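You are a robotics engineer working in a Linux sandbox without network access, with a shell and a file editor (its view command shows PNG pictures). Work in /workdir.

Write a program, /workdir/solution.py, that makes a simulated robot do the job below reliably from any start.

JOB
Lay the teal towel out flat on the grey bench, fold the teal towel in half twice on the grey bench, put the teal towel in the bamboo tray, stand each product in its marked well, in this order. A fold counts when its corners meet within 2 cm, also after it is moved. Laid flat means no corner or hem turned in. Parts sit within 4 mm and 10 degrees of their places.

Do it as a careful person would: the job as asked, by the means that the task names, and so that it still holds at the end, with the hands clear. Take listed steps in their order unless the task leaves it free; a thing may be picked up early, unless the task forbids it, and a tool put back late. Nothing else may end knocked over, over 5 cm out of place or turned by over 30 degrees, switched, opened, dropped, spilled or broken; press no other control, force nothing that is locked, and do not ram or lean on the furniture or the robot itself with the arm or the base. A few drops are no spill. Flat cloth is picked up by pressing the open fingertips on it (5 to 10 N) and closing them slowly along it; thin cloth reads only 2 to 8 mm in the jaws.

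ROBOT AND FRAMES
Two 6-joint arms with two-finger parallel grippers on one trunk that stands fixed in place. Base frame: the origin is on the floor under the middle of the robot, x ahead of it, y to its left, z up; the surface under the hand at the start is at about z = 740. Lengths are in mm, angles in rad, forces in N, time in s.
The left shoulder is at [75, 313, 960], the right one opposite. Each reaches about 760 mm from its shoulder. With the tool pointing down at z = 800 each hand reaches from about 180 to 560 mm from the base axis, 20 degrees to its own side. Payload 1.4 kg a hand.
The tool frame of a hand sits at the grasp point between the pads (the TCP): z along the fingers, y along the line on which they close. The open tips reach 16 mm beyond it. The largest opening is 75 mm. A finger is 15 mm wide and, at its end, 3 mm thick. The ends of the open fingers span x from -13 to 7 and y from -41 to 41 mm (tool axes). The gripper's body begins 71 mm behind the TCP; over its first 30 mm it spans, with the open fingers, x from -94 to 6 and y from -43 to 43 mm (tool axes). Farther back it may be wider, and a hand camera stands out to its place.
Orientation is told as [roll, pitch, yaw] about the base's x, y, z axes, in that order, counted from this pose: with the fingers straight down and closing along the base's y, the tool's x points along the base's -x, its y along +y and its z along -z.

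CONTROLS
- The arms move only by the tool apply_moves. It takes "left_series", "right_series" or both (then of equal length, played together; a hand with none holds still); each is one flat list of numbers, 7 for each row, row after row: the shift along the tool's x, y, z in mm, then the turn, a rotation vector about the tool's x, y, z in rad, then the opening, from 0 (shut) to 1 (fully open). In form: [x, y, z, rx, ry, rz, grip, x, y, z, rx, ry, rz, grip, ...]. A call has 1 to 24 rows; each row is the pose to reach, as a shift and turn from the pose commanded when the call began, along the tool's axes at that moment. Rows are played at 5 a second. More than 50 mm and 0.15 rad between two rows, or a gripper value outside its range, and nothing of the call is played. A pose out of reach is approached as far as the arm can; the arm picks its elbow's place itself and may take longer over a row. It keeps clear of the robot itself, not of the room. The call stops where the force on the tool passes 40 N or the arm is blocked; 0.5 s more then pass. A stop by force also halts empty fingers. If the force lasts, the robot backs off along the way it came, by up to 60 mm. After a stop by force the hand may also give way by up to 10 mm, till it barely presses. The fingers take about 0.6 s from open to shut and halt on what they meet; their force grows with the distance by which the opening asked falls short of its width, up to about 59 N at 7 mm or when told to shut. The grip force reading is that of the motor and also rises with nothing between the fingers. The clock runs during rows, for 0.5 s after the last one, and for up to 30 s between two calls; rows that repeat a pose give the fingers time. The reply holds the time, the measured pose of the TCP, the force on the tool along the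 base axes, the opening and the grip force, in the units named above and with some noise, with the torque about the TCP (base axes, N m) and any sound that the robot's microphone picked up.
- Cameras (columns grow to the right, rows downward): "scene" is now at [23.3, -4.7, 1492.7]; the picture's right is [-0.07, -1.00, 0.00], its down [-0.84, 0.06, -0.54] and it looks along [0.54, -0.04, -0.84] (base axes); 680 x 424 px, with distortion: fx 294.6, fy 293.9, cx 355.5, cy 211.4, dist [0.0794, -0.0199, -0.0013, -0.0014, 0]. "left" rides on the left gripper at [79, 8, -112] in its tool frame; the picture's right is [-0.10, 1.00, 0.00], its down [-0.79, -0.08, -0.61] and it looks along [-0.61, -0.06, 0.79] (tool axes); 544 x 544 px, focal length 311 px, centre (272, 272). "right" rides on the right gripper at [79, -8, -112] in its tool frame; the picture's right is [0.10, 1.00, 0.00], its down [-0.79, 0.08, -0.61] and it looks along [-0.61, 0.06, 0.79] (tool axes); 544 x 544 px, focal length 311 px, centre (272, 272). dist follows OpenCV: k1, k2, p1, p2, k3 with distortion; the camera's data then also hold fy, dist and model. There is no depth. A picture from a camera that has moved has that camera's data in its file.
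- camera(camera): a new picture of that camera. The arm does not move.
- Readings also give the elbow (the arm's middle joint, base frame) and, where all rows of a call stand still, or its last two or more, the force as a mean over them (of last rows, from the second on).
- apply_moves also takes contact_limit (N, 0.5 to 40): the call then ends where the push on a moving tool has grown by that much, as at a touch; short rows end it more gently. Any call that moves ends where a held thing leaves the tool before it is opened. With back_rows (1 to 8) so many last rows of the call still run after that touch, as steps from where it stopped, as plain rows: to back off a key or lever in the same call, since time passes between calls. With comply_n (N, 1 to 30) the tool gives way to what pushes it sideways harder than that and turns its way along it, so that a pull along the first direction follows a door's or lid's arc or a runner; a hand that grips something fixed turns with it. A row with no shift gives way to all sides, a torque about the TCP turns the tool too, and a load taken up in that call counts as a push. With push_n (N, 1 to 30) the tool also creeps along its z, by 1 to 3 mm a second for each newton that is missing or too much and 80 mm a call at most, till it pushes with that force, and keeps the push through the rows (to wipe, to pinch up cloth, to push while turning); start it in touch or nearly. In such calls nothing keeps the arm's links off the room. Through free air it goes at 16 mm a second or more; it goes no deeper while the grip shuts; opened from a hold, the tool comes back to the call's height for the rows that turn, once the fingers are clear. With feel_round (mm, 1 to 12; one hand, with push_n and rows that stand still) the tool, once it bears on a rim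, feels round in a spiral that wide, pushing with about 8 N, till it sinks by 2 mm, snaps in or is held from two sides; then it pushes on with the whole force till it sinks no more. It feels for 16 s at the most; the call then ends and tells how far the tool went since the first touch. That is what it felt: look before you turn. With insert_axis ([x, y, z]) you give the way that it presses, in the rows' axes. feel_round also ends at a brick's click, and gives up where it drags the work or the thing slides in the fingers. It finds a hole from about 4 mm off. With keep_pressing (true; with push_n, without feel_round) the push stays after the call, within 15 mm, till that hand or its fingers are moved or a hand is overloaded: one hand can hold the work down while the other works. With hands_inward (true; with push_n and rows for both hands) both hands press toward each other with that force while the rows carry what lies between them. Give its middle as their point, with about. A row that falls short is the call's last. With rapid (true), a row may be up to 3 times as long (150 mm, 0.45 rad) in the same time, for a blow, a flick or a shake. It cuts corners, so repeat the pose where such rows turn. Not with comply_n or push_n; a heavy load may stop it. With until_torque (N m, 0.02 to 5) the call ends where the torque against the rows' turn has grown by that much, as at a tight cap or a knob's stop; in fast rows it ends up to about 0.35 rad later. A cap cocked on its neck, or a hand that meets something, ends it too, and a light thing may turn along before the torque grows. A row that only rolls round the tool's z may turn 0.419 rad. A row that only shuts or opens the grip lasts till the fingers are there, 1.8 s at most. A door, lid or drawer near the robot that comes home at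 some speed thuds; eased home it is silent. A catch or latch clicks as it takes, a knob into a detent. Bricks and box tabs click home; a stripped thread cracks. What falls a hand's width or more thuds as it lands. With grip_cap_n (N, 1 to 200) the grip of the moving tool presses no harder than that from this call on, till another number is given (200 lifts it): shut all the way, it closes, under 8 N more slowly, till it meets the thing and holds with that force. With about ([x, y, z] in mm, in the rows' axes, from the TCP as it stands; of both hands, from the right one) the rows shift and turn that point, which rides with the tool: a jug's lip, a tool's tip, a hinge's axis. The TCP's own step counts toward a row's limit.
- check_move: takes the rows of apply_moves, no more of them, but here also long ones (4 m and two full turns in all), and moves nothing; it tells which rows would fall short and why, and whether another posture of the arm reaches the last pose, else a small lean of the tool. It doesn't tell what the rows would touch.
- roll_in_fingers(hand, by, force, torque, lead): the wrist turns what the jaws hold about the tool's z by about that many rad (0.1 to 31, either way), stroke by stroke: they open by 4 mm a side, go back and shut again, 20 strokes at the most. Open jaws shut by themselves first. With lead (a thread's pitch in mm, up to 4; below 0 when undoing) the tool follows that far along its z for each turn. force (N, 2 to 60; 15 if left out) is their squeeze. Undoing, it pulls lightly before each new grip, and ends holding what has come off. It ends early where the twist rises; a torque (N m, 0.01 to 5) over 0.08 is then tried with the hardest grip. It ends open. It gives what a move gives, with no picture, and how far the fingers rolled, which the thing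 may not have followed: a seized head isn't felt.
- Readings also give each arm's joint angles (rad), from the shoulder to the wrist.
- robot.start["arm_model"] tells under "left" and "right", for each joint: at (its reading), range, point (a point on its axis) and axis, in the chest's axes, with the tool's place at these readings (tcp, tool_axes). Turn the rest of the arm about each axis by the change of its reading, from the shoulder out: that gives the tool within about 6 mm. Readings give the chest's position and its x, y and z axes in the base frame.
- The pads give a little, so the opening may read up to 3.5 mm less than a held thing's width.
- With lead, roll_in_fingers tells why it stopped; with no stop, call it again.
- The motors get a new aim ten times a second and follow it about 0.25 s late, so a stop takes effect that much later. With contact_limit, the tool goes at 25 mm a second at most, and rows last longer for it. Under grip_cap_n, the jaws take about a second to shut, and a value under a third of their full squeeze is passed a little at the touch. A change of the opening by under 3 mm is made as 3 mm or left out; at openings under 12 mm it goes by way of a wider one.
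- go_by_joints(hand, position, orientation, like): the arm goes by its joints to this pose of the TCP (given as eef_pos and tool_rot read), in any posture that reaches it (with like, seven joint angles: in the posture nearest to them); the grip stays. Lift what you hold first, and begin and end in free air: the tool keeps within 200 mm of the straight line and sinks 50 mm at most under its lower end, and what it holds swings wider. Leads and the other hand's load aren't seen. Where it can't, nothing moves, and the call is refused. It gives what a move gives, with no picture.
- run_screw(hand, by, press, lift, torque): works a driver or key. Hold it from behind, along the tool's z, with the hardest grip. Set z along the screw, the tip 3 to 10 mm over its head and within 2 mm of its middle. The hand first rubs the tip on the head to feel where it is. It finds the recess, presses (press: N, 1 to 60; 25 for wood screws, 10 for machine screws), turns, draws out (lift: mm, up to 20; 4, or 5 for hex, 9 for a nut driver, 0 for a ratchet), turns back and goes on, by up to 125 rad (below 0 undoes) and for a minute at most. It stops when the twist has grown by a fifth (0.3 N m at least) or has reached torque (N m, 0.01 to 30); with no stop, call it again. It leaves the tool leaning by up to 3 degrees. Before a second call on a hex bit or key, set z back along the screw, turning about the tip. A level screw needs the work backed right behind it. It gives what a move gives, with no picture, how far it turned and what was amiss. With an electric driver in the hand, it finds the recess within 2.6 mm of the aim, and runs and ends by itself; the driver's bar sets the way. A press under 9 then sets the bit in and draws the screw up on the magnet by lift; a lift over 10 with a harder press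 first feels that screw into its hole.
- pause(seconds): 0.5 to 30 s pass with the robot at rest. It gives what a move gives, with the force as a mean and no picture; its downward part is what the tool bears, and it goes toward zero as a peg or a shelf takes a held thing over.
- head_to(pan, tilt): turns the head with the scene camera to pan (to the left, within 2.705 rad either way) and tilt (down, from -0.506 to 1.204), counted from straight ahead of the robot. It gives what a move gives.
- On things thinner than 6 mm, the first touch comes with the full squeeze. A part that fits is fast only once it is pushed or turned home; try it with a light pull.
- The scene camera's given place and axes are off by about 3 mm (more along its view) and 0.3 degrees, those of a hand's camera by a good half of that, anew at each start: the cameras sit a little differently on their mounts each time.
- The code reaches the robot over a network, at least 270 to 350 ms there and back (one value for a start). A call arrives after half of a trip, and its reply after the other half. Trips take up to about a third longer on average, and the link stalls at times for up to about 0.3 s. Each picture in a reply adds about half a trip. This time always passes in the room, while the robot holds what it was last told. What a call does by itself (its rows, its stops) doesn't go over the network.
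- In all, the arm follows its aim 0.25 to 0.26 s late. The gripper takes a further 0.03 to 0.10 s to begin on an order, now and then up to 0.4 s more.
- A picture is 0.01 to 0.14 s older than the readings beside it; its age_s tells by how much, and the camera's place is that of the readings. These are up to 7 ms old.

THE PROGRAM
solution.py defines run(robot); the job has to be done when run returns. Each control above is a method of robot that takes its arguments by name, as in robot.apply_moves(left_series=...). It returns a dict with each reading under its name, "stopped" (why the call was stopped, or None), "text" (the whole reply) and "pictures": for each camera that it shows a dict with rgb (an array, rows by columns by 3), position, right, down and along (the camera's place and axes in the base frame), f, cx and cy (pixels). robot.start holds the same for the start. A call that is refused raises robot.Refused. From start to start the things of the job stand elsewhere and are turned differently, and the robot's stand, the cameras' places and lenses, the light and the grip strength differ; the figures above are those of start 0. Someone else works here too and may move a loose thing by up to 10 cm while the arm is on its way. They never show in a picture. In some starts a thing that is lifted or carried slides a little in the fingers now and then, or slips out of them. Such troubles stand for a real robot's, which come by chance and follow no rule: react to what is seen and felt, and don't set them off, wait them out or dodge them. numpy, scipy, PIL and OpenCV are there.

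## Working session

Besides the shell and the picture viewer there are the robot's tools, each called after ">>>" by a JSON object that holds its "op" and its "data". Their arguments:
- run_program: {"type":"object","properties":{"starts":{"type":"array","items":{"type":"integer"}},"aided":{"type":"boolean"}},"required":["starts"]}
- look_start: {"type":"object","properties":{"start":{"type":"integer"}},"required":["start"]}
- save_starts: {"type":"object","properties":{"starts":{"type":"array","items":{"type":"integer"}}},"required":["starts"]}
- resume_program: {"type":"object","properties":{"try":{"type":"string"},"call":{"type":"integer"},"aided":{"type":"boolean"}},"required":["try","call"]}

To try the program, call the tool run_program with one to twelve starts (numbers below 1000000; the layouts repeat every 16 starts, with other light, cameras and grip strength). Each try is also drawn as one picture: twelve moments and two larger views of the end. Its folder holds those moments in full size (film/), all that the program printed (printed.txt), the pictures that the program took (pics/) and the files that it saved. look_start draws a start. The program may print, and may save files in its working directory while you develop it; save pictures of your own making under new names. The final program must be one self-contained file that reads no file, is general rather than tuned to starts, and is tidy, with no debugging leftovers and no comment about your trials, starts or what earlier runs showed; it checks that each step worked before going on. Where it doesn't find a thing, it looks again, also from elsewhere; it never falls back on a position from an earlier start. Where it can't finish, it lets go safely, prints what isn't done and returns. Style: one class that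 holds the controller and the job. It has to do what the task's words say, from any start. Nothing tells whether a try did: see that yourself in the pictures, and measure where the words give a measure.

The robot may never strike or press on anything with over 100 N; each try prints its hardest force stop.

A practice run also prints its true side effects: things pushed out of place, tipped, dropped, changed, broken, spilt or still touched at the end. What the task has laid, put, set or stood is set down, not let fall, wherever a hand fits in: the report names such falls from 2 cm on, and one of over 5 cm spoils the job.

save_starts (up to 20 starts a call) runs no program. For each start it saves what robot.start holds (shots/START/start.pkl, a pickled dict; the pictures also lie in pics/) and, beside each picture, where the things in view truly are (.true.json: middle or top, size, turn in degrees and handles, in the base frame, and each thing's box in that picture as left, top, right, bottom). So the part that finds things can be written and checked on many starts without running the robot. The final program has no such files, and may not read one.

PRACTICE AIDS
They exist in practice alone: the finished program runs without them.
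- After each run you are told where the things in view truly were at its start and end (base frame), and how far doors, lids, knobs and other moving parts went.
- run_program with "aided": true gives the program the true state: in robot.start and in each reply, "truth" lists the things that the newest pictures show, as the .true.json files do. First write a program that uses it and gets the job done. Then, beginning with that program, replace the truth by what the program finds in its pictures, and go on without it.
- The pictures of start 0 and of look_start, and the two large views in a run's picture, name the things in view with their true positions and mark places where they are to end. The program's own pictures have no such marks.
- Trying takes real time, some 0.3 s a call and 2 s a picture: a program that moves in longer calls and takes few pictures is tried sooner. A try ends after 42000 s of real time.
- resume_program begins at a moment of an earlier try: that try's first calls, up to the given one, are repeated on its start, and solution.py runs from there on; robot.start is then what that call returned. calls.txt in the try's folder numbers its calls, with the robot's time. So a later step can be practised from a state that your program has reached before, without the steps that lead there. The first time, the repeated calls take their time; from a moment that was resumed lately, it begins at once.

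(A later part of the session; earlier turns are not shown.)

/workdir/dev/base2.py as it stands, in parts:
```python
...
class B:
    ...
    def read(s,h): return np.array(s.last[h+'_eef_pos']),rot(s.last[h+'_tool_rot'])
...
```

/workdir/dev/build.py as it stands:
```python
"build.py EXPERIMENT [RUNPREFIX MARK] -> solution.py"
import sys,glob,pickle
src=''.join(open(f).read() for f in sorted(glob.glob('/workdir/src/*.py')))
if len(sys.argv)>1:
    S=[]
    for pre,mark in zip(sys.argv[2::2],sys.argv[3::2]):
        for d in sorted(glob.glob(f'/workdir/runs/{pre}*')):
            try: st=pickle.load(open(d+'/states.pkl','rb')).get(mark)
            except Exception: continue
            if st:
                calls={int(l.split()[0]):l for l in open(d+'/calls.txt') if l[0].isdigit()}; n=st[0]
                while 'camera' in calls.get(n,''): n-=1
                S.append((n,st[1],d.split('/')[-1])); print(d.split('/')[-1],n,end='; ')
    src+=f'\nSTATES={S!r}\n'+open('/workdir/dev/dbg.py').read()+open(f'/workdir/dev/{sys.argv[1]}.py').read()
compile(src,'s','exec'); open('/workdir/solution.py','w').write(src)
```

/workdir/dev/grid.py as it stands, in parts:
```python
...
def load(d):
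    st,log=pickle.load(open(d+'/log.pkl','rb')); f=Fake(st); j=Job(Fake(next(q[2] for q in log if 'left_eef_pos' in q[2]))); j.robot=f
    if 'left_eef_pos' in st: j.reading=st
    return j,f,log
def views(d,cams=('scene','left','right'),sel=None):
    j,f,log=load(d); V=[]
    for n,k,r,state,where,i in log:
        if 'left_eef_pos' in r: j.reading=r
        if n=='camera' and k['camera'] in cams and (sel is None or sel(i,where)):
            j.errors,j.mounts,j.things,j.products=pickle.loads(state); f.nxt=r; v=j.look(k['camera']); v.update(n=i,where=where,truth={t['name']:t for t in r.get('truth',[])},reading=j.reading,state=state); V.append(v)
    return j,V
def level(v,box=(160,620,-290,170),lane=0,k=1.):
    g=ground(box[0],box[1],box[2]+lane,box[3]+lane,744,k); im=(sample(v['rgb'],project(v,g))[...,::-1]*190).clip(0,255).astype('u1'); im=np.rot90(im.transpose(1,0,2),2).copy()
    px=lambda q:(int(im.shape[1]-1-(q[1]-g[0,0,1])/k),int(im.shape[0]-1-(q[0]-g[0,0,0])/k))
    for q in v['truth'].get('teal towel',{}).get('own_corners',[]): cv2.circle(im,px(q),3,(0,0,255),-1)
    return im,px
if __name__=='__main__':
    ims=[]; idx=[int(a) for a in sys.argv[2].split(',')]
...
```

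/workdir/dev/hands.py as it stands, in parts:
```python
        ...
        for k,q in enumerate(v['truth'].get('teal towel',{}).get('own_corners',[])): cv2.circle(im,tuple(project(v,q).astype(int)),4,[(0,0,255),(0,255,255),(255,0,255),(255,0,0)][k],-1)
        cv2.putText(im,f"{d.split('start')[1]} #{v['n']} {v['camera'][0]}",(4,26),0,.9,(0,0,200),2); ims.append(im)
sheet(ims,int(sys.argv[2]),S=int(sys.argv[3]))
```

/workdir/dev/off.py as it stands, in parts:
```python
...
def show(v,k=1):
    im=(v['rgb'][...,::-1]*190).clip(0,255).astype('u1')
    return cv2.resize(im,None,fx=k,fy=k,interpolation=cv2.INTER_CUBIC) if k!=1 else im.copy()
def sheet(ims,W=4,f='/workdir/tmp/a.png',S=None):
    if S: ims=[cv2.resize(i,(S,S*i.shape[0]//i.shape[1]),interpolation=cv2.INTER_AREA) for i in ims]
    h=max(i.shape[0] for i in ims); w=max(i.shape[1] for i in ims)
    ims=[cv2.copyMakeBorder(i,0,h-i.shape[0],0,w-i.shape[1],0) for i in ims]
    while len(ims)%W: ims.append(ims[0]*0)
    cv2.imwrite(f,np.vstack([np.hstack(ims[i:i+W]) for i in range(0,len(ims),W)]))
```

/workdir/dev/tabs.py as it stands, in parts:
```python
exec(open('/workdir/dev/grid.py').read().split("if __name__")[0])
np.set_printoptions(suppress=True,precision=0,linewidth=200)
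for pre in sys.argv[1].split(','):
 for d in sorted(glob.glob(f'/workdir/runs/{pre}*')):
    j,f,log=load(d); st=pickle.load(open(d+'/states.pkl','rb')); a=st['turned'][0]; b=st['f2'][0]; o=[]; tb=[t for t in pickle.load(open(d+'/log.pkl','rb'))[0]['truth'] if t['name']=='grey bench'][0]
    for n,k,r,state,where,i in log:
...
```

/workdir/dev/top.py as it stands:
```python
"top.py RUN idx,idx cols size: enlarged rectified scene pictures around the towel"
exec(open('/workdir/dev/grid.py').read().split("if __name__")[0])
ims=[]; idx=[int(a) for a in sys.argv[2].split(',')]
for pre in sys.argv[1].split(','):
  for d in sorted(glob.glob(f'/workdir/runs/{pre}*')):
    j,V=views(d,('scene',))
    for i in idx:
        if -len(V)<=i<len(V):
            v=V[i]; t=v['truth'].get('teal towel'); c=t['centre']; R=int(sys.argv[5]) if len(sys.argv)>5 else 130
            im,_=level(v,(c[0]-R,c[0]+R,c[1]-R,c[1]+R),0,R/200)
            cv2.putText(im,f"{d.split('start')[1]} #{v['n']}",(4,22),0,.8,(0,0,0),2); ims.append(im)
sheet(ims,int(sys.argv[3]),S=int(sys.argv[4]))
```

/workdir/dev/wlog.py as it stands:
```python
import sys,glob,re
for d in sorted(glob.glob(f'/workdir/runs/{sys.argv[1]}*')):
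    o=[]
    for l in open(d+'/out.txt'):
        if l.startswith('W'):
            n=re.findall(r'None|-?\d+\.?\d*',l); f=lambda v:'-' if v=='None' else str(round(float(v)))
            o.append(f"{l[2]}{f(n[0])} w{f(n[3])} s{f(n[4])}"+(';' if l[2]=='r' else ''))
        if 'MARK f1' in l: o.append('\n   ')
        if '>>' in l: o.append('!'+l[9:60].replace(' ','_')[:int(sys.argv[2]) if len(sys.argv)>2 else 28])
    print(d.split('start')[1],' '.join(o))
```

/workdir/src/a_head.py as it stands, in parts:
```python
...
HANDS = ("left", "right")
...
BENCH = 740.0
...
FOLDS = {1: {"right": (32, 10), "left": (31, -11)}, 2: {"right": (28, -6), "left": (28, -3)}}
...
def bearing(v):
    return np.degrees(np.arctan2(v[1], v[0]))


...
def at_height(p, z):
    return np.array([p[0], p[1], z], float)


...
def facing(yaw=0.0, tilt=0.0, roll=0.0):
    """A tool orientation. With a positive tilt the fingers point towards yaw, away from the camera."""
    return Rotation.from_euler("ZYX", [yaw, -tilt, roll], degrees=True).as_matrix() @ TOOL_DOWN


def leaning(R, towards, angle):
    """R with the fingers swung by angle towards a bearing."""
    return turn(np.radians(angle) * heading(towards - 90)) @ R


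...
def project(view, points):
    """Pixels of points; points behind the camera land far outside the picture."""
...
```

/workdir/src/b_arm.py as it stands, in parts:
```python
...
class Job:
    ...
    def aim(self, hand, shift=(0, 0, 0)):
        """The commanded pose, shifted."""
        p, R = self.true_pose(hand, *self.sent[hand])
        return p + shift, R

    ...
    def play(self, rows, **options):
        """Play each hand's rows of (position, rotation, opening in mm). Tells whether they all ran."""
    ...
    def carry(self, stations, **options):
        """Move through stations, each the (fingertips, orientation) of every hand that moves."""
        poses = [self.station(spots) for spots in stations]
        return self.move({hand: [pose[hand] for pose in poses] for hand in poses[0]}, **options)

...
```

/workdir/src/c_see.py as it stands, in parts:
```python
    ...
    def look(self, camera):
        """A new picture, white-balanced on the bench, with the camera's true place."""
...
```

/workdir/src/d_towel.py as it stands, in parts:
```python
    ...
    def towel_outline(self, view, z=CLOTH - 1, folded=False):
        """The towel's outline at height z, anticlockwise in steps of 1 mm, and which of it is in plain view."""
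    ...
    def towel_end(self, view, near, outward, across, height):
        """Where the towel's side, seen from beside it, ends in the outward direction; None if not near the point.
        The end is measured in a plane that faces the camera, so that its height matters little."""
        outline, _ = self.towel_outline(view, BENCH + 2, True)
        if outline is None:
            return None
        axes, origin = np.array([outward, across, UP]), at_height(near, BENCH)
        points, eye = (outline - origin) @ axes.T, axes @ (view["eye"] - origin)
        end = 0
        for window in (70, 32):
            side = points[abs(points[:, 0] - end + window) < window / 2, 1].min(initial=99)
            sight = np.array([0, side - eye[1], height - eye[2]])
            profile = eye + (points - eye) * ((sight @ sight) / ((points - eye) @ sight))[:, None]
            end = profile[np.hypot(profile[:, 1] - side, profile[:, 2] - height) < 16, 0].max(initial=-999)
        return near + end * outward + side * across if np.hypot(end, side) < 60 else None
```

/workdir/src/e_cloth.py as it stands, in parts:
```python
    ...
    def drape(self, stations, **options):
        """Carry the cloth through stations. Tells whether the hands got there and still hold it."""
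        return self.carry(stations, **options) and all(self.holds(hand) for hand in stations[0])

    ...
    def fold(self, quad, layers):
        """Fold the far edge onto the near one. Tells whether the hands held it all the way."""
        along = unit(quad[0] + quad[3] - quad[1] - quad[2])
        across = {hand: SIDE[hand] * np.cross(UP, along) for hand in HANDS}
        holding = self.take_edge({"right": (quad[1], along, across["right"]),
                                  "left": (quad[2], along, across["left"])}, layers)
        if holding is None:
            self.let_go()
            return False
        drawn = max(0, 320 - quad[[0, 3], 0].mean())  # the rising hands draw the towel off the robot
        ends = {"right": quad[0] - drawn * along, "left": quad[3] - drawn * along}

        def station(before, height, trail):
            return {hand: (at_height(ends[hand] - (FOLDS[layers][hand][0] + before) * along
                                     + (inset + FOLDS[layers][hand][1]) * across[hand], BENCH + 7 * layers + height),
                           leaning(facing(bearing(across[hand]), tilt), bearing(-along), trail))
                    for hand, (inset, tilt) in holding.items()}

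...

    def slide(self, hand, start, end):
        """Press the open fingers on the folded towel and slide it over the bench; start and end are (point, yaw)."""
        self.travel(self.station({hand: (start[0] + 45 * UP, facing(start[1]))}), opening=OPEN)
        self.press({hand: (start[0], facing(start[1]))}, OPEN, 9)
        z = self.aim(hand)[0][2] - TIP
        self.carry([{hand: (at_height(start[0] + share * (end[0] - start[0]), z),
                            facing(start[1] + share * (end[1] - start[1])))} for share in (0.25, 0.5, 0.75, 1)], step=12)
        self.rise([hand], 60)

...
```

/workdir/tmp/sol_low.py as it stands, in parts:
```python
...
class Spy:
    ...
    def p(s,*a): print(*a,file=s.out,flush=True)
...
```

View /workdir/tmp/a.png

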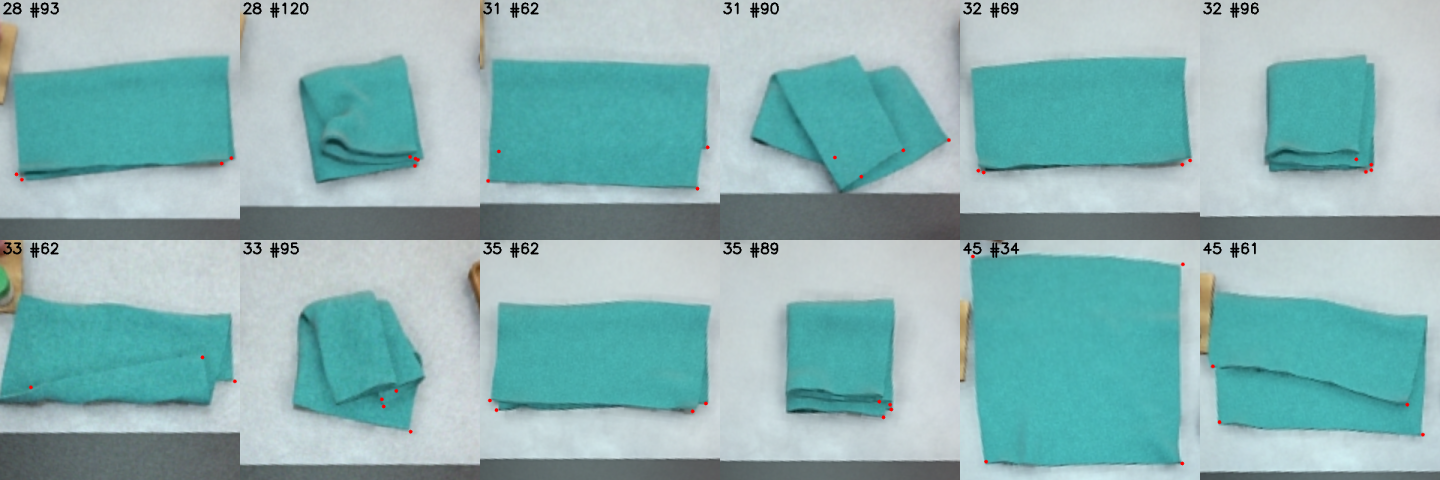

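```bash
cd /workdir && f() { awk "/MARK $2/,/MARK $3/" runs/043_start$1/out.txt | grep -vE "park|take_edge|cam left|^W|MARK" | sed 's/  */ /g; s/, /,/g; s/\/_run_code//; s/ F \[[^]]*\]//; s/\.[0-9]//g' | cut -c1-150; }; f 31 smooth f1; echo; f 33 smooth f1 | tail -8; echo; f 35 turned f2
```

```text
50 120 carry/drape/fold l tips [461 108 862] err [-1 0 -4] [-0 1. -0] gap 5
50 120 carry/drape/fold r tips [ 466 -164 863] err [-0 -0 -3] [0 0 0] gap 4
52 cam right look/fold [[269,-191,746],[466,-182,862],[469,121,862],[272,125,745]] 879 08
53 125 carry/drape/fold l tips [340 124. 808] err [-1 -0 -2] [-0 0 -0] gap 5
53 125 carry/drape/fold r tips [ 342 -159 808] err [-0 1 -2] [0 0 0] gap 4
55 cam right look/fold [[269,-191,746],[342,-175,808],[345,140,806],[271,125,745]] 825 0
56 129 carry/drape/fold l tips [300 111 756] err [ 0 -4 0] [-0 -0 0. ] gap 5
56 129 carry/drape/fold r tips [ 303 -163 756] err [0 1 0] [ 0 -0. 0] gap 4
58 cam right look/fold [[275,-193,746],[305,-178,752],[307,129,753],[269,124,745]] 780 08
59 131 set_opening/fold l tips [300 112 756] err [ 0 -2 0. ] [-0 0. 0] gap 22
59 131 set_opening/fold r tips [ 302 -164 756] err [-0 0 0] [0 0 0] gap 21
60 135 carry/fold l tips [263 113 825] err [-0 -0. -1] [-0. -0 -0] gap 22
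60 135 carry/fold r tips [ 271 -170 826] err [-0 -0 -0] [-0 -0 -0] gap 21
62 cam scene look/overlook/tw [[270,-189,746],[208,-174,751],[220,140,744],[264,124,743]] 762 09

56 133 carry/drape/fold l tips [292 128 755] err [ 0 0 -0] [ 0 -0 0] gap 4
56 133 carry/drape/fold r tips [ 302 -149. 755] err [-1 -0. -0] [-0 0 -0. ] gap 3
58 cam right look/fold [[274,-183,747],[307,-169,753],[299,139,755],[264,132,744]] 780 09
59 135 set_opening/fold l tips [292 128 755] err [ 0 0 -0] [ 0 -0 0. ] gap 21
59 135 set_opening/fold r tips [ 303 -148. 756] err [-0 1. 0] [ 0 -0 0. ] gap 21
60 139 carry/fold l tips [256. 127 825] err [ 0 -0 -1] [ 0. -0 0. ] gap 21
60 139 carry/fold r tips [ 267 -156 825] err [-0 -1 -1] [ 0. -0 0. ] gap 22
62 cam scene look/overlook/tw [[267,-169,747],[303,-121,754],[233,187,764],[258,137,743]] 773 08

77 169 carry/drape/fold l tips [461 -35 881] err [ -4 -12 6] [-2 0 -1] gap 5
77 169 carry/drape/fold r tips [ 456. -125 876] err [-2. 10 2] [2 0 0] gap 4
79 cam right look/fold [[456,-127,882],[454,-154,890],[255,-138,749],[266,-150,745]] 899 05
80 173 carry/drape/fold l tips [385 -43 822] err [ -2 -10 4] [-1 0. -1] gap 4
80 173 carry/drape/fold r tips [ 380 -126 820] err [-3 5 2] [1 0 0] gap 4
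82 cam right look/fold [[379,-129,825],[374,-156,832],[255,-138,749],[266,-150,745]] 841 01
83 178 carry/drape/fold l tips [310 -35 770] err [ -3 -13 7] [-2 -0 -2. ] gap 4
83 178 carry/drape/fold r tips [ 301 -113 775] err [ 7. 15 11] [ 4 -2. 0] gap 4
85 cam right look/fold [[302,-117,779],[296,-143,788],[255,-137,748],[266,-150,745]] 791 06
86 185 set_opening/fold l tips [312 -25 765] err [-1 -4 2] [-0 -0 -0] gap 21
86 185 set_opening/fold r tips [ 293 -125 765] err [-1. 3 2] [ 1. -0 0] gap 22
87 187 carry/fold l tips [279 -9 767] err [ 17 -2 -67] [ 3 -23 -1] gap 21
87 187 carry/fold r tips [ 265. -124 771] err [ 13 1 -62] [-10 -15 2] gap 22
 >> ["left hand out of reach,approached as far as the arm can: row 5 (row 5: the arm would meet the robot's body; short by 6 mm and 035 rad)"]
89 cam scene look/overlook/tw [[278,-132,762],[273,-148,754],[254,-138,749],[266,-150,744]] 777 06
```

```bash
cd /workdir && python3 - <<'E'
s=open('src/e_cloth.py').read()
a=s.index("        drawn = max(0, 320"); b=s.index("    def slide")
s=s[:a]+'''        drawn = max(0, 315 - quad[[0, 3], 0].mean())  # the rising hands draw the towel off the robot
        ends = {"right": quad[0] - drawn * along, "left": quad[3] - drawn * along}
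        span = np.linalg.norm(self.tips("left") - self.tips("right"))

        def station(before, height, trail):
            tips = {hand: at_height(ends[hand] - (short + before) * along + (holding[hand][0] + inwards) * across[hand],
                                    BENCH + 7 * layers + height) for hand, (short, inwards) in FOLDS[layers].items()}
            strain = max(0, np.linalg.norm(tips["left"] - tips["right"]) - span - 4)
            return {hand: (tips[hand] + strain / 2 * across[hand],
                           leaning(facing(bearing(across[hand]), holding[hand][1]), bearing(-along), trail))
                    for hand in HANDS}

        # The way down is steep, so that the flap doesn't drag the towel along, and ends with the hem lying flat.
        held = True
        for way in ([(165, 80, 0), (145, 152, 0), (112, 120, 0), (77, 92, 10), (47, 64, 20)], [(25, 40, 30)],
                    [(11, 22, 38), (0, 9, 40)]):
            if not self.drape([station(*place) for place in way], step=12):
                held = False
                self.carry([station(25, 40, 20), station(0, 12, 30)], step=12)
                break
            for hand in HANDS:
                corner = self.towel_end(self.look(hand), ends[hand], along, across[hand], 4.5 * layers)
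                if corner is not None:
                    ends[hand] = corner
                    self.robot.p('W', hand, corner, None, (self.tips(hand) - corner).round(), np.round(holding[hand]))
        aside = {hand: self.aim(hand)[1][:, 1] * np.sign(self.aim(hand)[1][2, 1]) for hand in HANDS}
        self.play({hand: [(*self.aim(hand, (gap - 5) / 2 * aside[hand]), gap) for gap in (12, 20, 28, 36, 44, 44)]
                   for hand in HANDS})
        self.carry([station(-4, 27, 34), station(-18, 42, 26), station(-18, 90, 10)], step=10)
        return held

'''+s[b:]
open('src/e_cloth.py','w').write(s)
s=open('src/d_towel.py').read()
s=s.replace('''        outline, _ = self.towel_outline(view, BENCH + 2, True)
        if outline is None:
            return None
        axes''','''        outline, plain = self.towel_outline(view, BENCH + 2, True)
        if outline is None:
            return None
        axes''').replace('''            end = profile[np.hypot(profile[:, 1] - side, profile[:, 2] - height) < 16, 0].max(initial=-999)
        return near + end * outward + side * across if np.hypot(end, side) < 60 else None''','''            reach = np.where(np.hypot(profile[:, 1] - side, profile[:, 2] - height) < 16, profile[:, 0], -999)
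            end = reach.max()
        return near + end * outward + side * across if np.hypot(end, side) < 60 and plain[reach.argmax()] else None''')
open('src/d_towel.py','w').write(s)
E
python3 dev/build.py x10
```

```text
(no output)
```

>>> {"op": "run_program", "data": {"starts": [28,31,32,33,35,45], "aided": true}}

```text
start 28: the program ran to its end; ended at 217 s after 100 calls; force stops 0; side effects: none; picture: runs/044_start28/film.png
truly, at the start (base frame, mm): teal towel middle [404.0, -49.0, 758.0], its own corners [[280.0, -73.0, 743.0], [403.0, -148.0, 743.0], [526.0, -78.0, 743.0], [370.0, 60.0, 743.0]], 35% lying open; grey bench top [600.0, -105.0, 740.0], turned -90.0 degrees; facial tray top [449.0, -420.0, 745.0], turned -120.0 degrees; facial caddy middle [647.0, 179.0, 750.0], turned 140.0 degrees; small cleanser bottle middle [469.0, 192.0, 792.0], turned -101.0 degrees; small toner bottle middle [456.0, 125.0, 788.0], turned -101.0 degrees; small serum bottle middle [482.0, 259.0, 781.0], turned -101.0 degrees; small mask jar middle [389.0, 138.0, 769.0], turned -101.0 degrees; small cream jar middle [415.0, 271.0, 768.0], turned -101.0 degrees; small eye gel vial middle [402.0, 204.0, 776.0], turned -101.0 degrees; bamboo tray middle [449.0, -420.0, 751.0], turned -120.0 degrees; goods board middle [436.0, 198.0, 744.0], turned -101.0 degrees
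truly, at the end (base frame, mm): teal towel middle [356.0, -101.0, 752.0], its own corners [[295.0, -139.0, 761.0], [274.0, -141.0, 755.0], [252.0, -166.0, 753.0], [262.0, -171.0, 744.0]], 30% lying open; grey bench top [600.0, -105.0, 740.0], turned -90.0 degrees; facial tray top [449.0, -420.0, 745.0], turned -120.0 degrees; facial caddy middle [647.0, 179.0, 750.0], turned 140.0 degrees; small cleanser bottle middle [469.0, 192.0, 792.0], turned -101.0 degrees; small toner bottle middle [456.0, 125.0, 788.0], turned -101.0 degrees; small serum bottle middle [482.0, 259.0, 781.0], turned -101.0 degrees; small mask jar middle [389.0, 138.0, 769.0], turned -101.0 degrees; small cream jar middle [415.0, 271.0, 768.0], turned -101.0 degrees; small eye gel vial middle [402.0, 204.0, 776.0], turned -101.0 degrees; bamboo tray middle [449.0, -420.0, 751.0], turned -120.0 degrees; goods board middle [436.0, 198.0, 744.0], turned -101.0 degrees
smooth 0.99 0.96 117 | f1 [[-4,16,10],[5,11,10]] [154,313,148,314] | turned [[-16,-4,10],[-10,4,9]] [318,145,311,152] | f2 [[-10,5,9],[12,30,11],[33,32,17],50] [172,149,182,149] |

start 31: the program ran to its end; ended at 279 s after 124 calls; force stops 0; side effects: none; picture: runs/044_start31/film.png
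truly, at the start (base frame, mm): teal towel middle [404.0, 1.0, 758.0], its own corners [[280.0, -23.0, 743.0], [403.0, -98.0, 743.0], [526.0, -28.0, 743.0], [370.0, 110.0, 743.0]], 35% lying open; grey bench top [600.0, -55.0, 740.0], turned -90.0 degrees; facial tray top [351.0, -433.0, 745.0], turned -81.0 degrees; facial caddy middle [666.0, 118.0, 750.0], turned 67.0 degrees; small cleanser bottle middle [485.0, 246.0, 792.0], turned -91.0 degrees; small toner bottle middle [484.0, 178.0, 788.0], turned -91.0 degrees; small serum bottle middle [486.0, 314.0, 781.0], turned -91.0 degrees; small mask jar middle [416.0, 179.0, 769.0], turned -91.0 degrees; small cream jar middle [418.0, 315.0, 768.0], turned -91.0 degrees; small eye gel vial middle [417.0, 247.0, 776.0], turned -91.0 degrees; bamboo tray middle [351.0, -433.0, 751.0], turned -81.0 degrees; goods board middle [451.0, 246.0, 744.0], turned -91.0 degrees
truly, at the end (base frame, mm): teal towel middle [364.0, -45.0, 752.0], its own corners [[292.0, -88.0, 762.0], [273.0, -96.0, 755.0], [266.0, -102.0, 749.0], [274.0, -105.0, 744.0]], 28% lying open; grey bench top [600.0, -55.0, 740.0], turned -90.0 degrees; facial tray top [351.0, -433.0, 745.0], turned -81.0 degrees; facial caddy middle [666.0, 118.0, 750.0], turned 67.0 degrees; small cleanser bottle middle [485.0, 246.0, 792.0], turned -91.0 degrees; small toner bottle middle [484.0, 178.0, 788.0], turned -91.0 degrees; small serum bottle middle [486.0, 314.0, 781.0], turned -91.0 degrees; small mask jar middle [416.0, 179.0, 769.0], turned -91.0 degrees; small cream jar middle [418.0, 315.0, 768.0], turned -91.0 degrees; small eye gel vial middle [417.0, 247.0, 776.0], turned -91.0 degrees; bamboo tray middle [351.0, -433.0, 751.0], turned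 -81.0 degrees; goods board middle [451.0, 246.0, 744.0], turned -91.0 degrees
smooth 1.0 1.0 180 | f1 [[-6,12,15],[3,8,8]] [150,316,149,317] | turned [[-13,-5,15],[-7,4,7]] [309,150,317,151] | f2 [[-8,3,5],[-1,9,11],[18,17,18],29] [161,150,157,149] |

start 32: the program ran to its end; ended at 218 s after 99 calls; force stops 0; side effects: none; picture: runs/044_start32/film.png
truly, at the start (base frame, mm): teal towel middle [404.0, 1.0, 758.0], its own corners [[280.0, -23.0, 743.0], [403.0, -98.0, 743.0], [526.0, -28.0, 743.0], [370.0, 110.0, 743.0]], 35% lying open; grey bench top [600.0, -55.0, 740.0], turned -90.0 degrees; facial tray top [399.0, -414.0, 745.0], turned -112.0 degrees; facial caddy middle [657.0, 210.0, 750.0], turned 38.0 degrees; small cleanser bottle middle [472.0, 266.0, 792.0], turned -85.0 degrees; small toner bottle middle [478.0, 199.0, 788.0], turned -85.0 degrees; small serum bottle middle [467.0, 334.0, 781.0], turned -85.0 degrees; small mask jar middle [410.0, 193.0, 769.0], turned -85.0 degrees; small cream jar middle [399.0, 329.0, 768.0], turned -85.0 degrees; small eye gel vial middle [405.0, 261.0, 776.0], turned -85.0 degrees; bamboo tray middle [399.0, -414.0, 751.0], turned -112.0 degrees; goods board middle [439.0, 264.0, 744.0], turned -85.0 degrees
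truly, at the end (base frame, mm): teal towel middle [348.0, -50.0, 752.0], its own corners [[300.0, -122.0, 765.0], [282.0, -129.0, 755.0], [282.0, -135.0, 749.0], [290.0, -137.0, 745.0]], 27% lying open; grey bench top [600.0, -55.0, 740.0], turned -90.0 degrees; facial tray top [399.0, -414.0, 745.0], turned -112.0 degrees; facial caddy middle [657.0, 210.0, 750.0], turned 38.0 degrees; small cleanser bottle middle [472.0, 266.0, 792.0], turned -85.0 degrees; small toner bottle middle [478.0, 199.0, 788.0], turned -85.0 degrees; small serum bottle middle [467.0, 334.0, 781.0], turned -85.0 degrees; small mask jar middle [410.0, 193.0, 769.0], turned -85.0 degrees; small cream jar middle [399.0, 329.0, 768.0], turned -85.0 degrees; small eye gel vial middle [405.0, 261.0, 776.0], turned -85.0 degrees; bamboo tray middle [399.0, -414.0, 751.0], turned -112.0 degrees; goods board middle [439.0, 264.0, 744.0], turned -85.0 degrees
smooth 0.99 0.98 107 | f1 [[13,14,19],[3,6,9]] [157,313,146,314] | turned [[-15,13,19],[-6,4,8]] [312,151,311,151] | f2 [[-8,2,4],[-8,8,10],[10,15,20],22] [160,155,149,150] |

start 33: the program ran to its end; ended at 191 s after 84 calls; force stops 0; side effects: none; picture: runs/044_start33/film.png
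truly, at the start (base frame, mm): teal towel middle [404.0, 1.0, 758.0], its own corners [[280.0, -23.0, 743.0], [403.0, -98.0, 743.0], [526.0, -28.0, 743.0], [370.0, 110.0, 743.0]], 35% lying open; grey bench top [600.0, -55.0, 740.0], turned -90.0 degrees; facial tray top [405.0, -368.0, 745.0], turned -71.0 degrees; facial caddy middle [634.0, 233.0, 750.0], turned 106.0 degrees; small cleanser bottle middle [462.0, 247.0, 792.0], turned -90.0 degrees; small toner bottle middle [463.0, 179.0, 788.0], turned -90.0 degrees; small serum bottle middle [461.0, 315.0, 781.0], turned -90.0 degrees; small mask jar middle [395.0, 178.0, 769.0], turned -90.0 degrees; small cream jar middle [393.0, 314.0, 768.0], turned -90.0 degrees; small eye gel vial middle [394.0, 246.0, 776.0], turned -90.0 degrees; goods board middle [428.0, 247.0, 744.0], turned -90.0 degrees; bamboo tray middle [405.0, -368.0, 751.0], turned -71.0 degrees
truly, at the end (base frame, mm): teal towel middle [367.0, -51.0, 752.0], its own corners [[319.0, -103.0, 761.0], [286.0, -104.0, 755.0], [274.0, -125.0, 752.0], [279.0, -124.0, 745.0]], 30% lying open; grey bench top [600.0, -55.0, 740.0], turned -90.0 degrees; facial tray top [405.0, -368.0, 745.0], turned -71.0 degrees; facial caddy middle [634.0, 233.0, 750.0], turned 106.0 degrees; small cleanser bottle middle [462.0, 247.0, 792.0], turned -90.0 degrees; small toner bottle middle [463.0, 179.0, 788.0], turned -90.0 degrees; small serum bottle middle [461.0, 315.0, 781.0], turned -90.0 degrees; small mask jar middle [395.0, 178.0, 769.0], turned -90.0 degrees; small cream jar middle [393.0, 314.0, 768.0], turned -90.0 degrees; small eye gel vial middle [394.0, 246.0, 776.0], turned -90.0 degrees; bamboo tray middle [405.0, -368.0, 751.0], turned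 -71.0 degrees; goods board middle [428.0, 247.0, 744.0], turned -90.0 degrees
smooth 0.95 0.96 87 | f1 [[-5,12,13],[-2,9,12]] [151,310,148,316] | turned [[-11,-4,14],[-9,0,11]] [314,150,314,150] | f2 [[-5,-1,7],[7,20,10],[40,21,16],50] [176,142,168,150] |

start 35: the program ran to its end; ended at 129 s after 59 calls; force stops 0; side effects: none; picture: runs/044_start35/film.png
truly, at the start (base frame, mm): teal towel middle [404.0, 1.0, 758.0], its own corners [[280.0, -23.0, 743.0], [403.0, -98.0, 743.0], [526.0, -28.0, 743.0], [370.0, 110.0, 743.0]], 35% lying open; grey bench top [600.0, -55.0, 740.0], turned -90.0 degrees; facial tray top [434.0, -433.0, 745.0], turned -121.0 degrees; facial caddy middle [641.0, 126.0, 750.0], turned -130.0 degrees; small cleanser bottle middle [475.0, 276.0, 792.0], turned -84.0 degrees; small toner bottle middle [482.0, 208.0, 788.0], turned -84.0 degrees; small serum bottle middle [467.0, 343.0, 781.0], turned -84.0 degrees; small mask jar middle [415.0, 201.0, 769.0], turned -84.0 degrees; small cream jar middle [399.0, 336.0, 768.0], turned -84.0 degrees; small eye gel vial middle [407.0, 268.0, 776.0], turned -84.0 degrees; goods board middle [441.0, 272.0, 744.0], turned -84.0 degrees; bamboo tray middle [434.0, -433.0, 751.0], turned -121.0 degrees
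truly, at the end (base frame, mm): teal towel middle [393.0, -45.0, 743.0], its own corners [[240.0, -207.0, 746.0], [554.0, -197.0, 743.0], [524.0, 111.0, 745.0], [239.0, 105.0, 744.0]], 98% lying open; grey bench top [600.0, -55.0, 740.0], turned -90.0 degrees; facial tray top [434.0, -433.0, 745.0], turned -121.0 degrees; facial caddy middle [644.0, 125.0, 750.0], turned -129.0 degrees; small cleanser bottle middle [475.0, 276.0, 792.0], turned -84.0 degrees; small toner bottle middle [482.0, 208.0, 788.0], turned -84.0 degrees; small serum bottle middle [467.0, 343.0, 781.0], turned -84.0 degrees; small mask jar middle [415.0, 201.0, 769.0], turned -84.0 degrees; small cream jar middle [399.0, 336.0, 768.0], turned -84.0 degrees; small eye gel vial middle [407.0, 268.0, 776.0], turned -84.0 degrees; bamboo tray middle [434.0, -433.0, 751.0], turned -121.0 degrees; goods board middle [441.0, 272.0, 744.0], turned -84.0 degrees
smooth 0.98 0.97 85 | nofold
f1 [[-1,312,-2],[-30,308,2]] [306,301,283,306] |

start 45: the program ran to its end; ended at 194 s after 90 calls; force stops 0; side effects: none; picture: runs/044_start45/film.png
truly, at the start (base frame, mm): teal towel middle [404.0, 101.0, 758.0], its own corners [[280.0, 77.0, 743.0], [403.0, 2.0, 743.0], [526.0, 72.0, 743.0], [370.0, 210.0, 743.0]], 35% lying open; grey bench top [600.0, 45.0, 740.0], turned -90.0 degrees; facial tray top [360.0, -261.0, 745.0], turned -110.0 degrees; facial caddy middle [668.0, 263.0, 750.0], turned 71.0 degrees; small cleanser bottle middle [466.0, 339.0, 792.0], turned -94.0 degrees; small toner bottle middle [461.0, 271.0, 788.0], turned -94.0 degrees; small serum bottle middle [471.0, 407.0, 781.0], turned -94.0 degrees; small mask jar middle [393.0, 276.0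, 769.0], turned -94.0 degrees; small cream jar middle [373.0, 459.0, 764.0], turned 179.0 degrees; small eye gel vial middle [398.0, 344.0, 776.0], turned -94.0 degrees; bamboo tray middle [360.0, -261.0, 751.0], turned -110.0 degrees; goods board middle [432.0, 341.0, 744.0], turned -94.0 degrees
truly, at the end (base frame, mm): teal towel middle [359.0, 64.0, 755.0], its own corners [[287.0, -10.0, 755.0], [291.0, -4.0, 750.0], [283.0, 10.0, 748.0], [296.0, -12.0, 744.0]], 27% lying open; grey bench top [600.0, 45.0, 740.0], turned -90.0 degrees; facial tray top [360.0, -261.0, 745.0], turned -110.0 degrees; facial caddy middle [668.0, 263.0, 750.0], turned 71.0 degrees; small cleanser bottle middle [466.0, 339.0, 792.0], turned -94.0 degrees; small toner bottle middle [461.0, 271.0, 788.0], turned -94.0 degrees; small serum bottle middle [471.0, 407.0, 781.0], turned -94.0 degrees; small mask jar middle [393.0, 276.0, 769.0], turned -94.0 degrees; small cream jar middle [373.0, 459.0, 764.0], turned 179.0 degrees; small eye gel vial middle [398.0, 344.0, 776.0], turned -94.0 degrees; goods board middle [432.0, 341.0, 744.0], turned -94.0 degrees; bamboo tray middle [360.0, -261.0, 751.0], turned -110.0 degrees
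smooth 0.97 0.97 85 | f1 [[9,23,12],[20,12,3]] [155,316,163,305] | turned [[-21,11,10],[-10,23,3]] [307,150,308,159] | f2 [[-13,22,4],[-5,8,6],[-9,2,11],25] [155,160,128,157] |
```

```bash
cd /workdir; python3 dev/wlog.py 044 | sed 's/w- //g'; python3 dev/top.py 044 -3,-1 6 240 180
```

```text
28 !'stopped_in_row_6_(left_hand l290 s103 r291 s97; l291 s52 r290 s54; r286 s36; 
    r267 s93; r248 s50;
31 l295 s93 r292 s103; l295 s56 r294 s54; r292 s35; 
    r270 s87; l294 s55 r270 s38;
32 !'stopped_in_row_5_(left_hand l288 s105 r275 s115; l287 s58 r277 s53; l281 s42 r276 s31; 
    r290 s93; l274 s96 r292 s49; l262 s45 r279 s38;
33 l287 s101 r290 s100; l286 s53 r290 s53; l283 s35 r286 s33; 
    r277 s84; l266 s84 r272 s36;
35 
   
45 l278 s111 l278 s54 r288 s82; l274 s34 r284 s38; 
    l275 s113 r289 s92; l281 s40 r283 s60; l284 s25 r278 s36;
```

View /workdir/tmp/a.png

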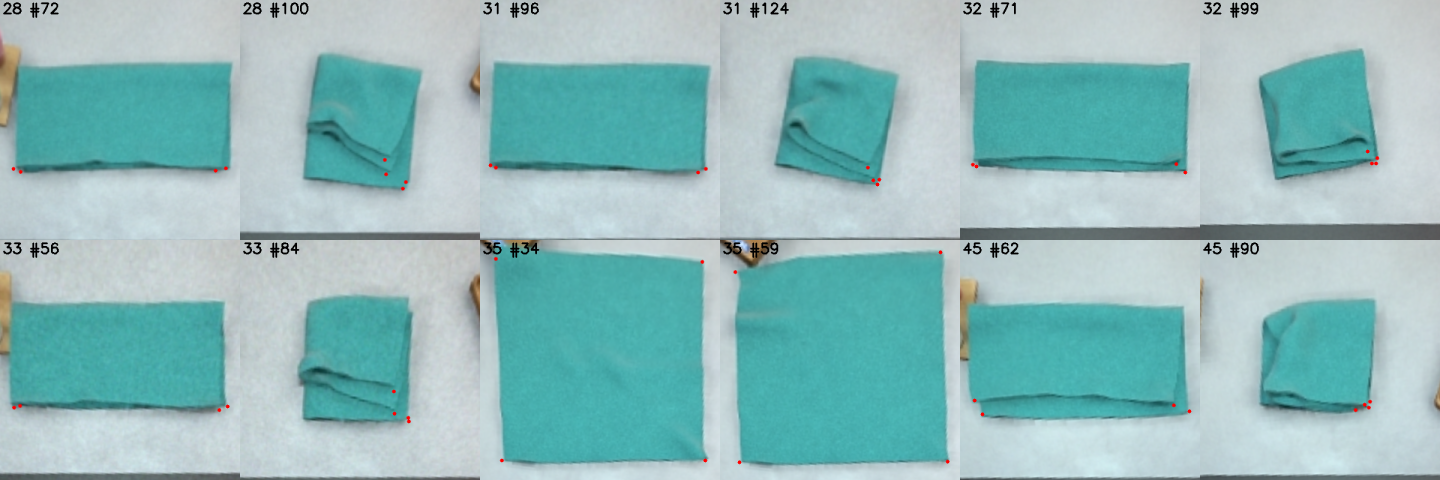

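```bash
cd /workdir; cat > dev/ends.py <<'E'
"ends.py RUNS FROM TO cols size: fold pictures between marks with the outline (green plain, red hidden)"
exec(open('/workdir/dev/grid.py').read().split("if __name__")[0])
ims=[]
for pre in sys.argv[1].split(','):
  for d in sorted(glob.glob(f'/workdir/runs/{pre}*')):
    st=pickle.load(open(d+'/states.pkl','rb')); a,b=st[sys.argv[2]][0],st[sys.argv[3]][0]
    j,V=views(d,HANDS,lambda i,w:a<i<b and (w[1]!='take_edge' or len(sys.argv)>6))
    for v in V:
        im=show(v); o,pl=j.towel_outline(v,742,True)
        if o is not None:
            for p,k in zip(project(v,o[::3]).astype(int),pl[::3]): cv2.circle(im,tuple(p),1,(0,255,0) if k else (0,0,255),-1)
        cv2.putText(im,f"{d.split('start')[1]} #{v['n']} {v['camera'][0]}",(4,26),0,.9,(0,0,200),2); ims.append(im[:400])
sheet(ims,int(sys.argv[4]),S=int(sys.argv[5]))
E
python3 dev/ends.py 044_start28,044_start33 turned f2 4 360;  awk "/MARK smooth/,/MARK f1/" runs/044_start35/out.txt | grep -vE "park|MARK" | sed 's/  */ /g; s/, /,/g; s/\/_run_code//; s/\.[0-9]//g' | cut -c1-150 | head -22
```

```text
36 92 carry/travel/take_edge l tips [544 96 804] err [ 0 -2. 0] [-0 -0 0] F [-1,0,0] gap 74
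36 92 carry/travel/take_edge r tips [ 517 -178 804] err [-0 -0 0] [-0 -0 0] F [-14,-6,-1] gap 74
37 cam right look/take_edge/fold [[239,-200,753],[537,-195,743],[542,114,773],[239,105,744]] 773 08
38 cam left look/take_edge/fold [[239,-200,753],[537,-195,743],[542,114,773],[239,105,744]] 773 08
39 95 press/pinch/take_edge l tips [508 96 762] err [3 0 4] [-0 -0 0] F [2,-0,1] gap 42
39 95 press/pinch/take_edge r tips [ 519 -178 761] err [ 2. -1. 3] [-0 -0 -0] F [0,0,0] gap 41
40 97 press/pinch/take_edge l tips [507 96 758] err [ 6 0 27] [-0 -1 0] F [1,-1,8] gap 41
40 97 press/pinch/take_edge r tips [ 519. -176 744] err [ 3 -0 13] [-0 -0 -0] F [2,1,6] gap 41
41 100 pinch/take_edge/fold l tips [491 97. 739] err [7 1 8] [ 0 -1 -0] F [1,-0,3] gap 0
41 100 pinch/take_edge/fold r tips [ 511 -176 743] err [13 -0 13. ] [-0 -3. 0] F [2,0,4] gap 4
42 101 carry/rise/take_edge l tips [493 100 769] err [1 3 1] [ 0 -0 -0] F [-2,0,-0] gap 0
42 101 carry/rise/take_edge r tips [ 512 -178 772] err [ 0 -1 1] [-1. -0 0] F [-12,-4,1] gap 4
43 102 shift/take_edge/fold l tips [490 101 792] err [-1 4 -5] [0 0 0] F [-1,0,-0] gap 75
44 cam left look/take_edge/fold [[240,-207,746],[517,-195,772],[536,107,772],[239,105,744]] 789 06
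45 104 press/pinch/take_edge l tips [499 101 761] err [-1 3 2] [0 0 0] F [-4,1,1] gap 47
46 106 press/pinch/take_edge l tips [502 97 758] err [-1. 3. 27] [ 0 -0. 0] F [-5,3,7] gap 47
47 109 pinch/take_edge/fold l tips [494 94 740] err [12. 1 9] [-0 -2 0. ] F [2,-0,2] gap 0
48 110 carry/rise/take_edge l tips [495 95 769. ] err [0 1 0] [ 0 -0 0. ] F [-11,5,0] gap 0
49 112 shift/take_edge/fold l tips [493. 96 795] err [-1 2 -3. ] [ 0 0 -0] F [-7,2,-1] gap 74
50 cam left look/take_edge/fold [[240,-207,746],[517,-195,772],[524,110,743],[239,105,744]] 789 05
51 113 press/pinch/take_edge l tips [498 94 763] err [1 0 4] [ 0 -0 -0. ] F [0,0,0] gap 53
52 115 press/pinch/take_edge l tips [497 94 752] err [ 1 1 21] [ 0 -0 0] F [3,-1,7] gap 53
```

View /workdir/tmp/a.png

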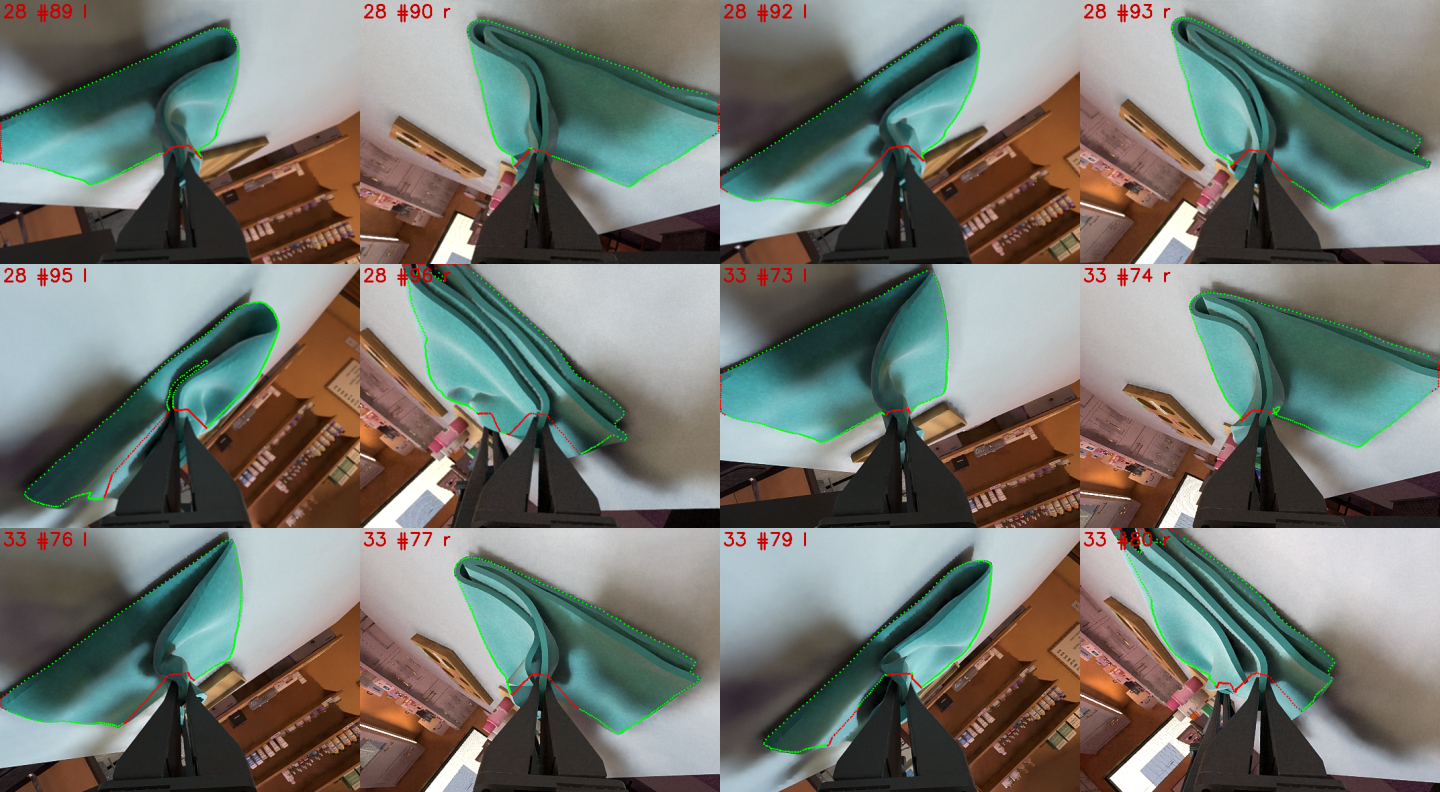

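```bash
cd /workdir && cat > dev/zoom.py <<'E'
exec(open('/workdir/dev/grid.py').read().split("if __name__")[0])
ims=[]
for pre in sys.argv[1].split(','):
  for d in sorted(glob.glob(f'/workdir/runs/{pre}*')):
    st=pickle.load(open(d+'/states.pkl','rb'))
    if 'f2' not in st: continue
    a,b=st['turned'][0],st['f2'][0]
    j,V=views(d,('right',),lambda i,w:a<i<b)
    for v in [V[int(k)] for k in sys.argv[2].split(',')]:
        im=show(v)
        for k,q in enumerate(v['truth'].get('teal towel',{}).get('own_corners',[])): cv2.circle(im,tuple(project(v,q).astype(int)),3,[(0,0,255),(0,255,255),(255,0,255),(255,0,0)][k],-1)
        im=im[0:400,60:460].copy(); cv2.putText(im,f"{d.split('start')[1]} #{v['n']}",(230,26),0,.9,(0,0,200),2); ims.append(im)
sheet(ims,int(sys.argv[3]),S=int(sys.argv[4]))
E
python3 dev/zoom.py 044_start3 2,3 3 480
```

```text
(no output)
```

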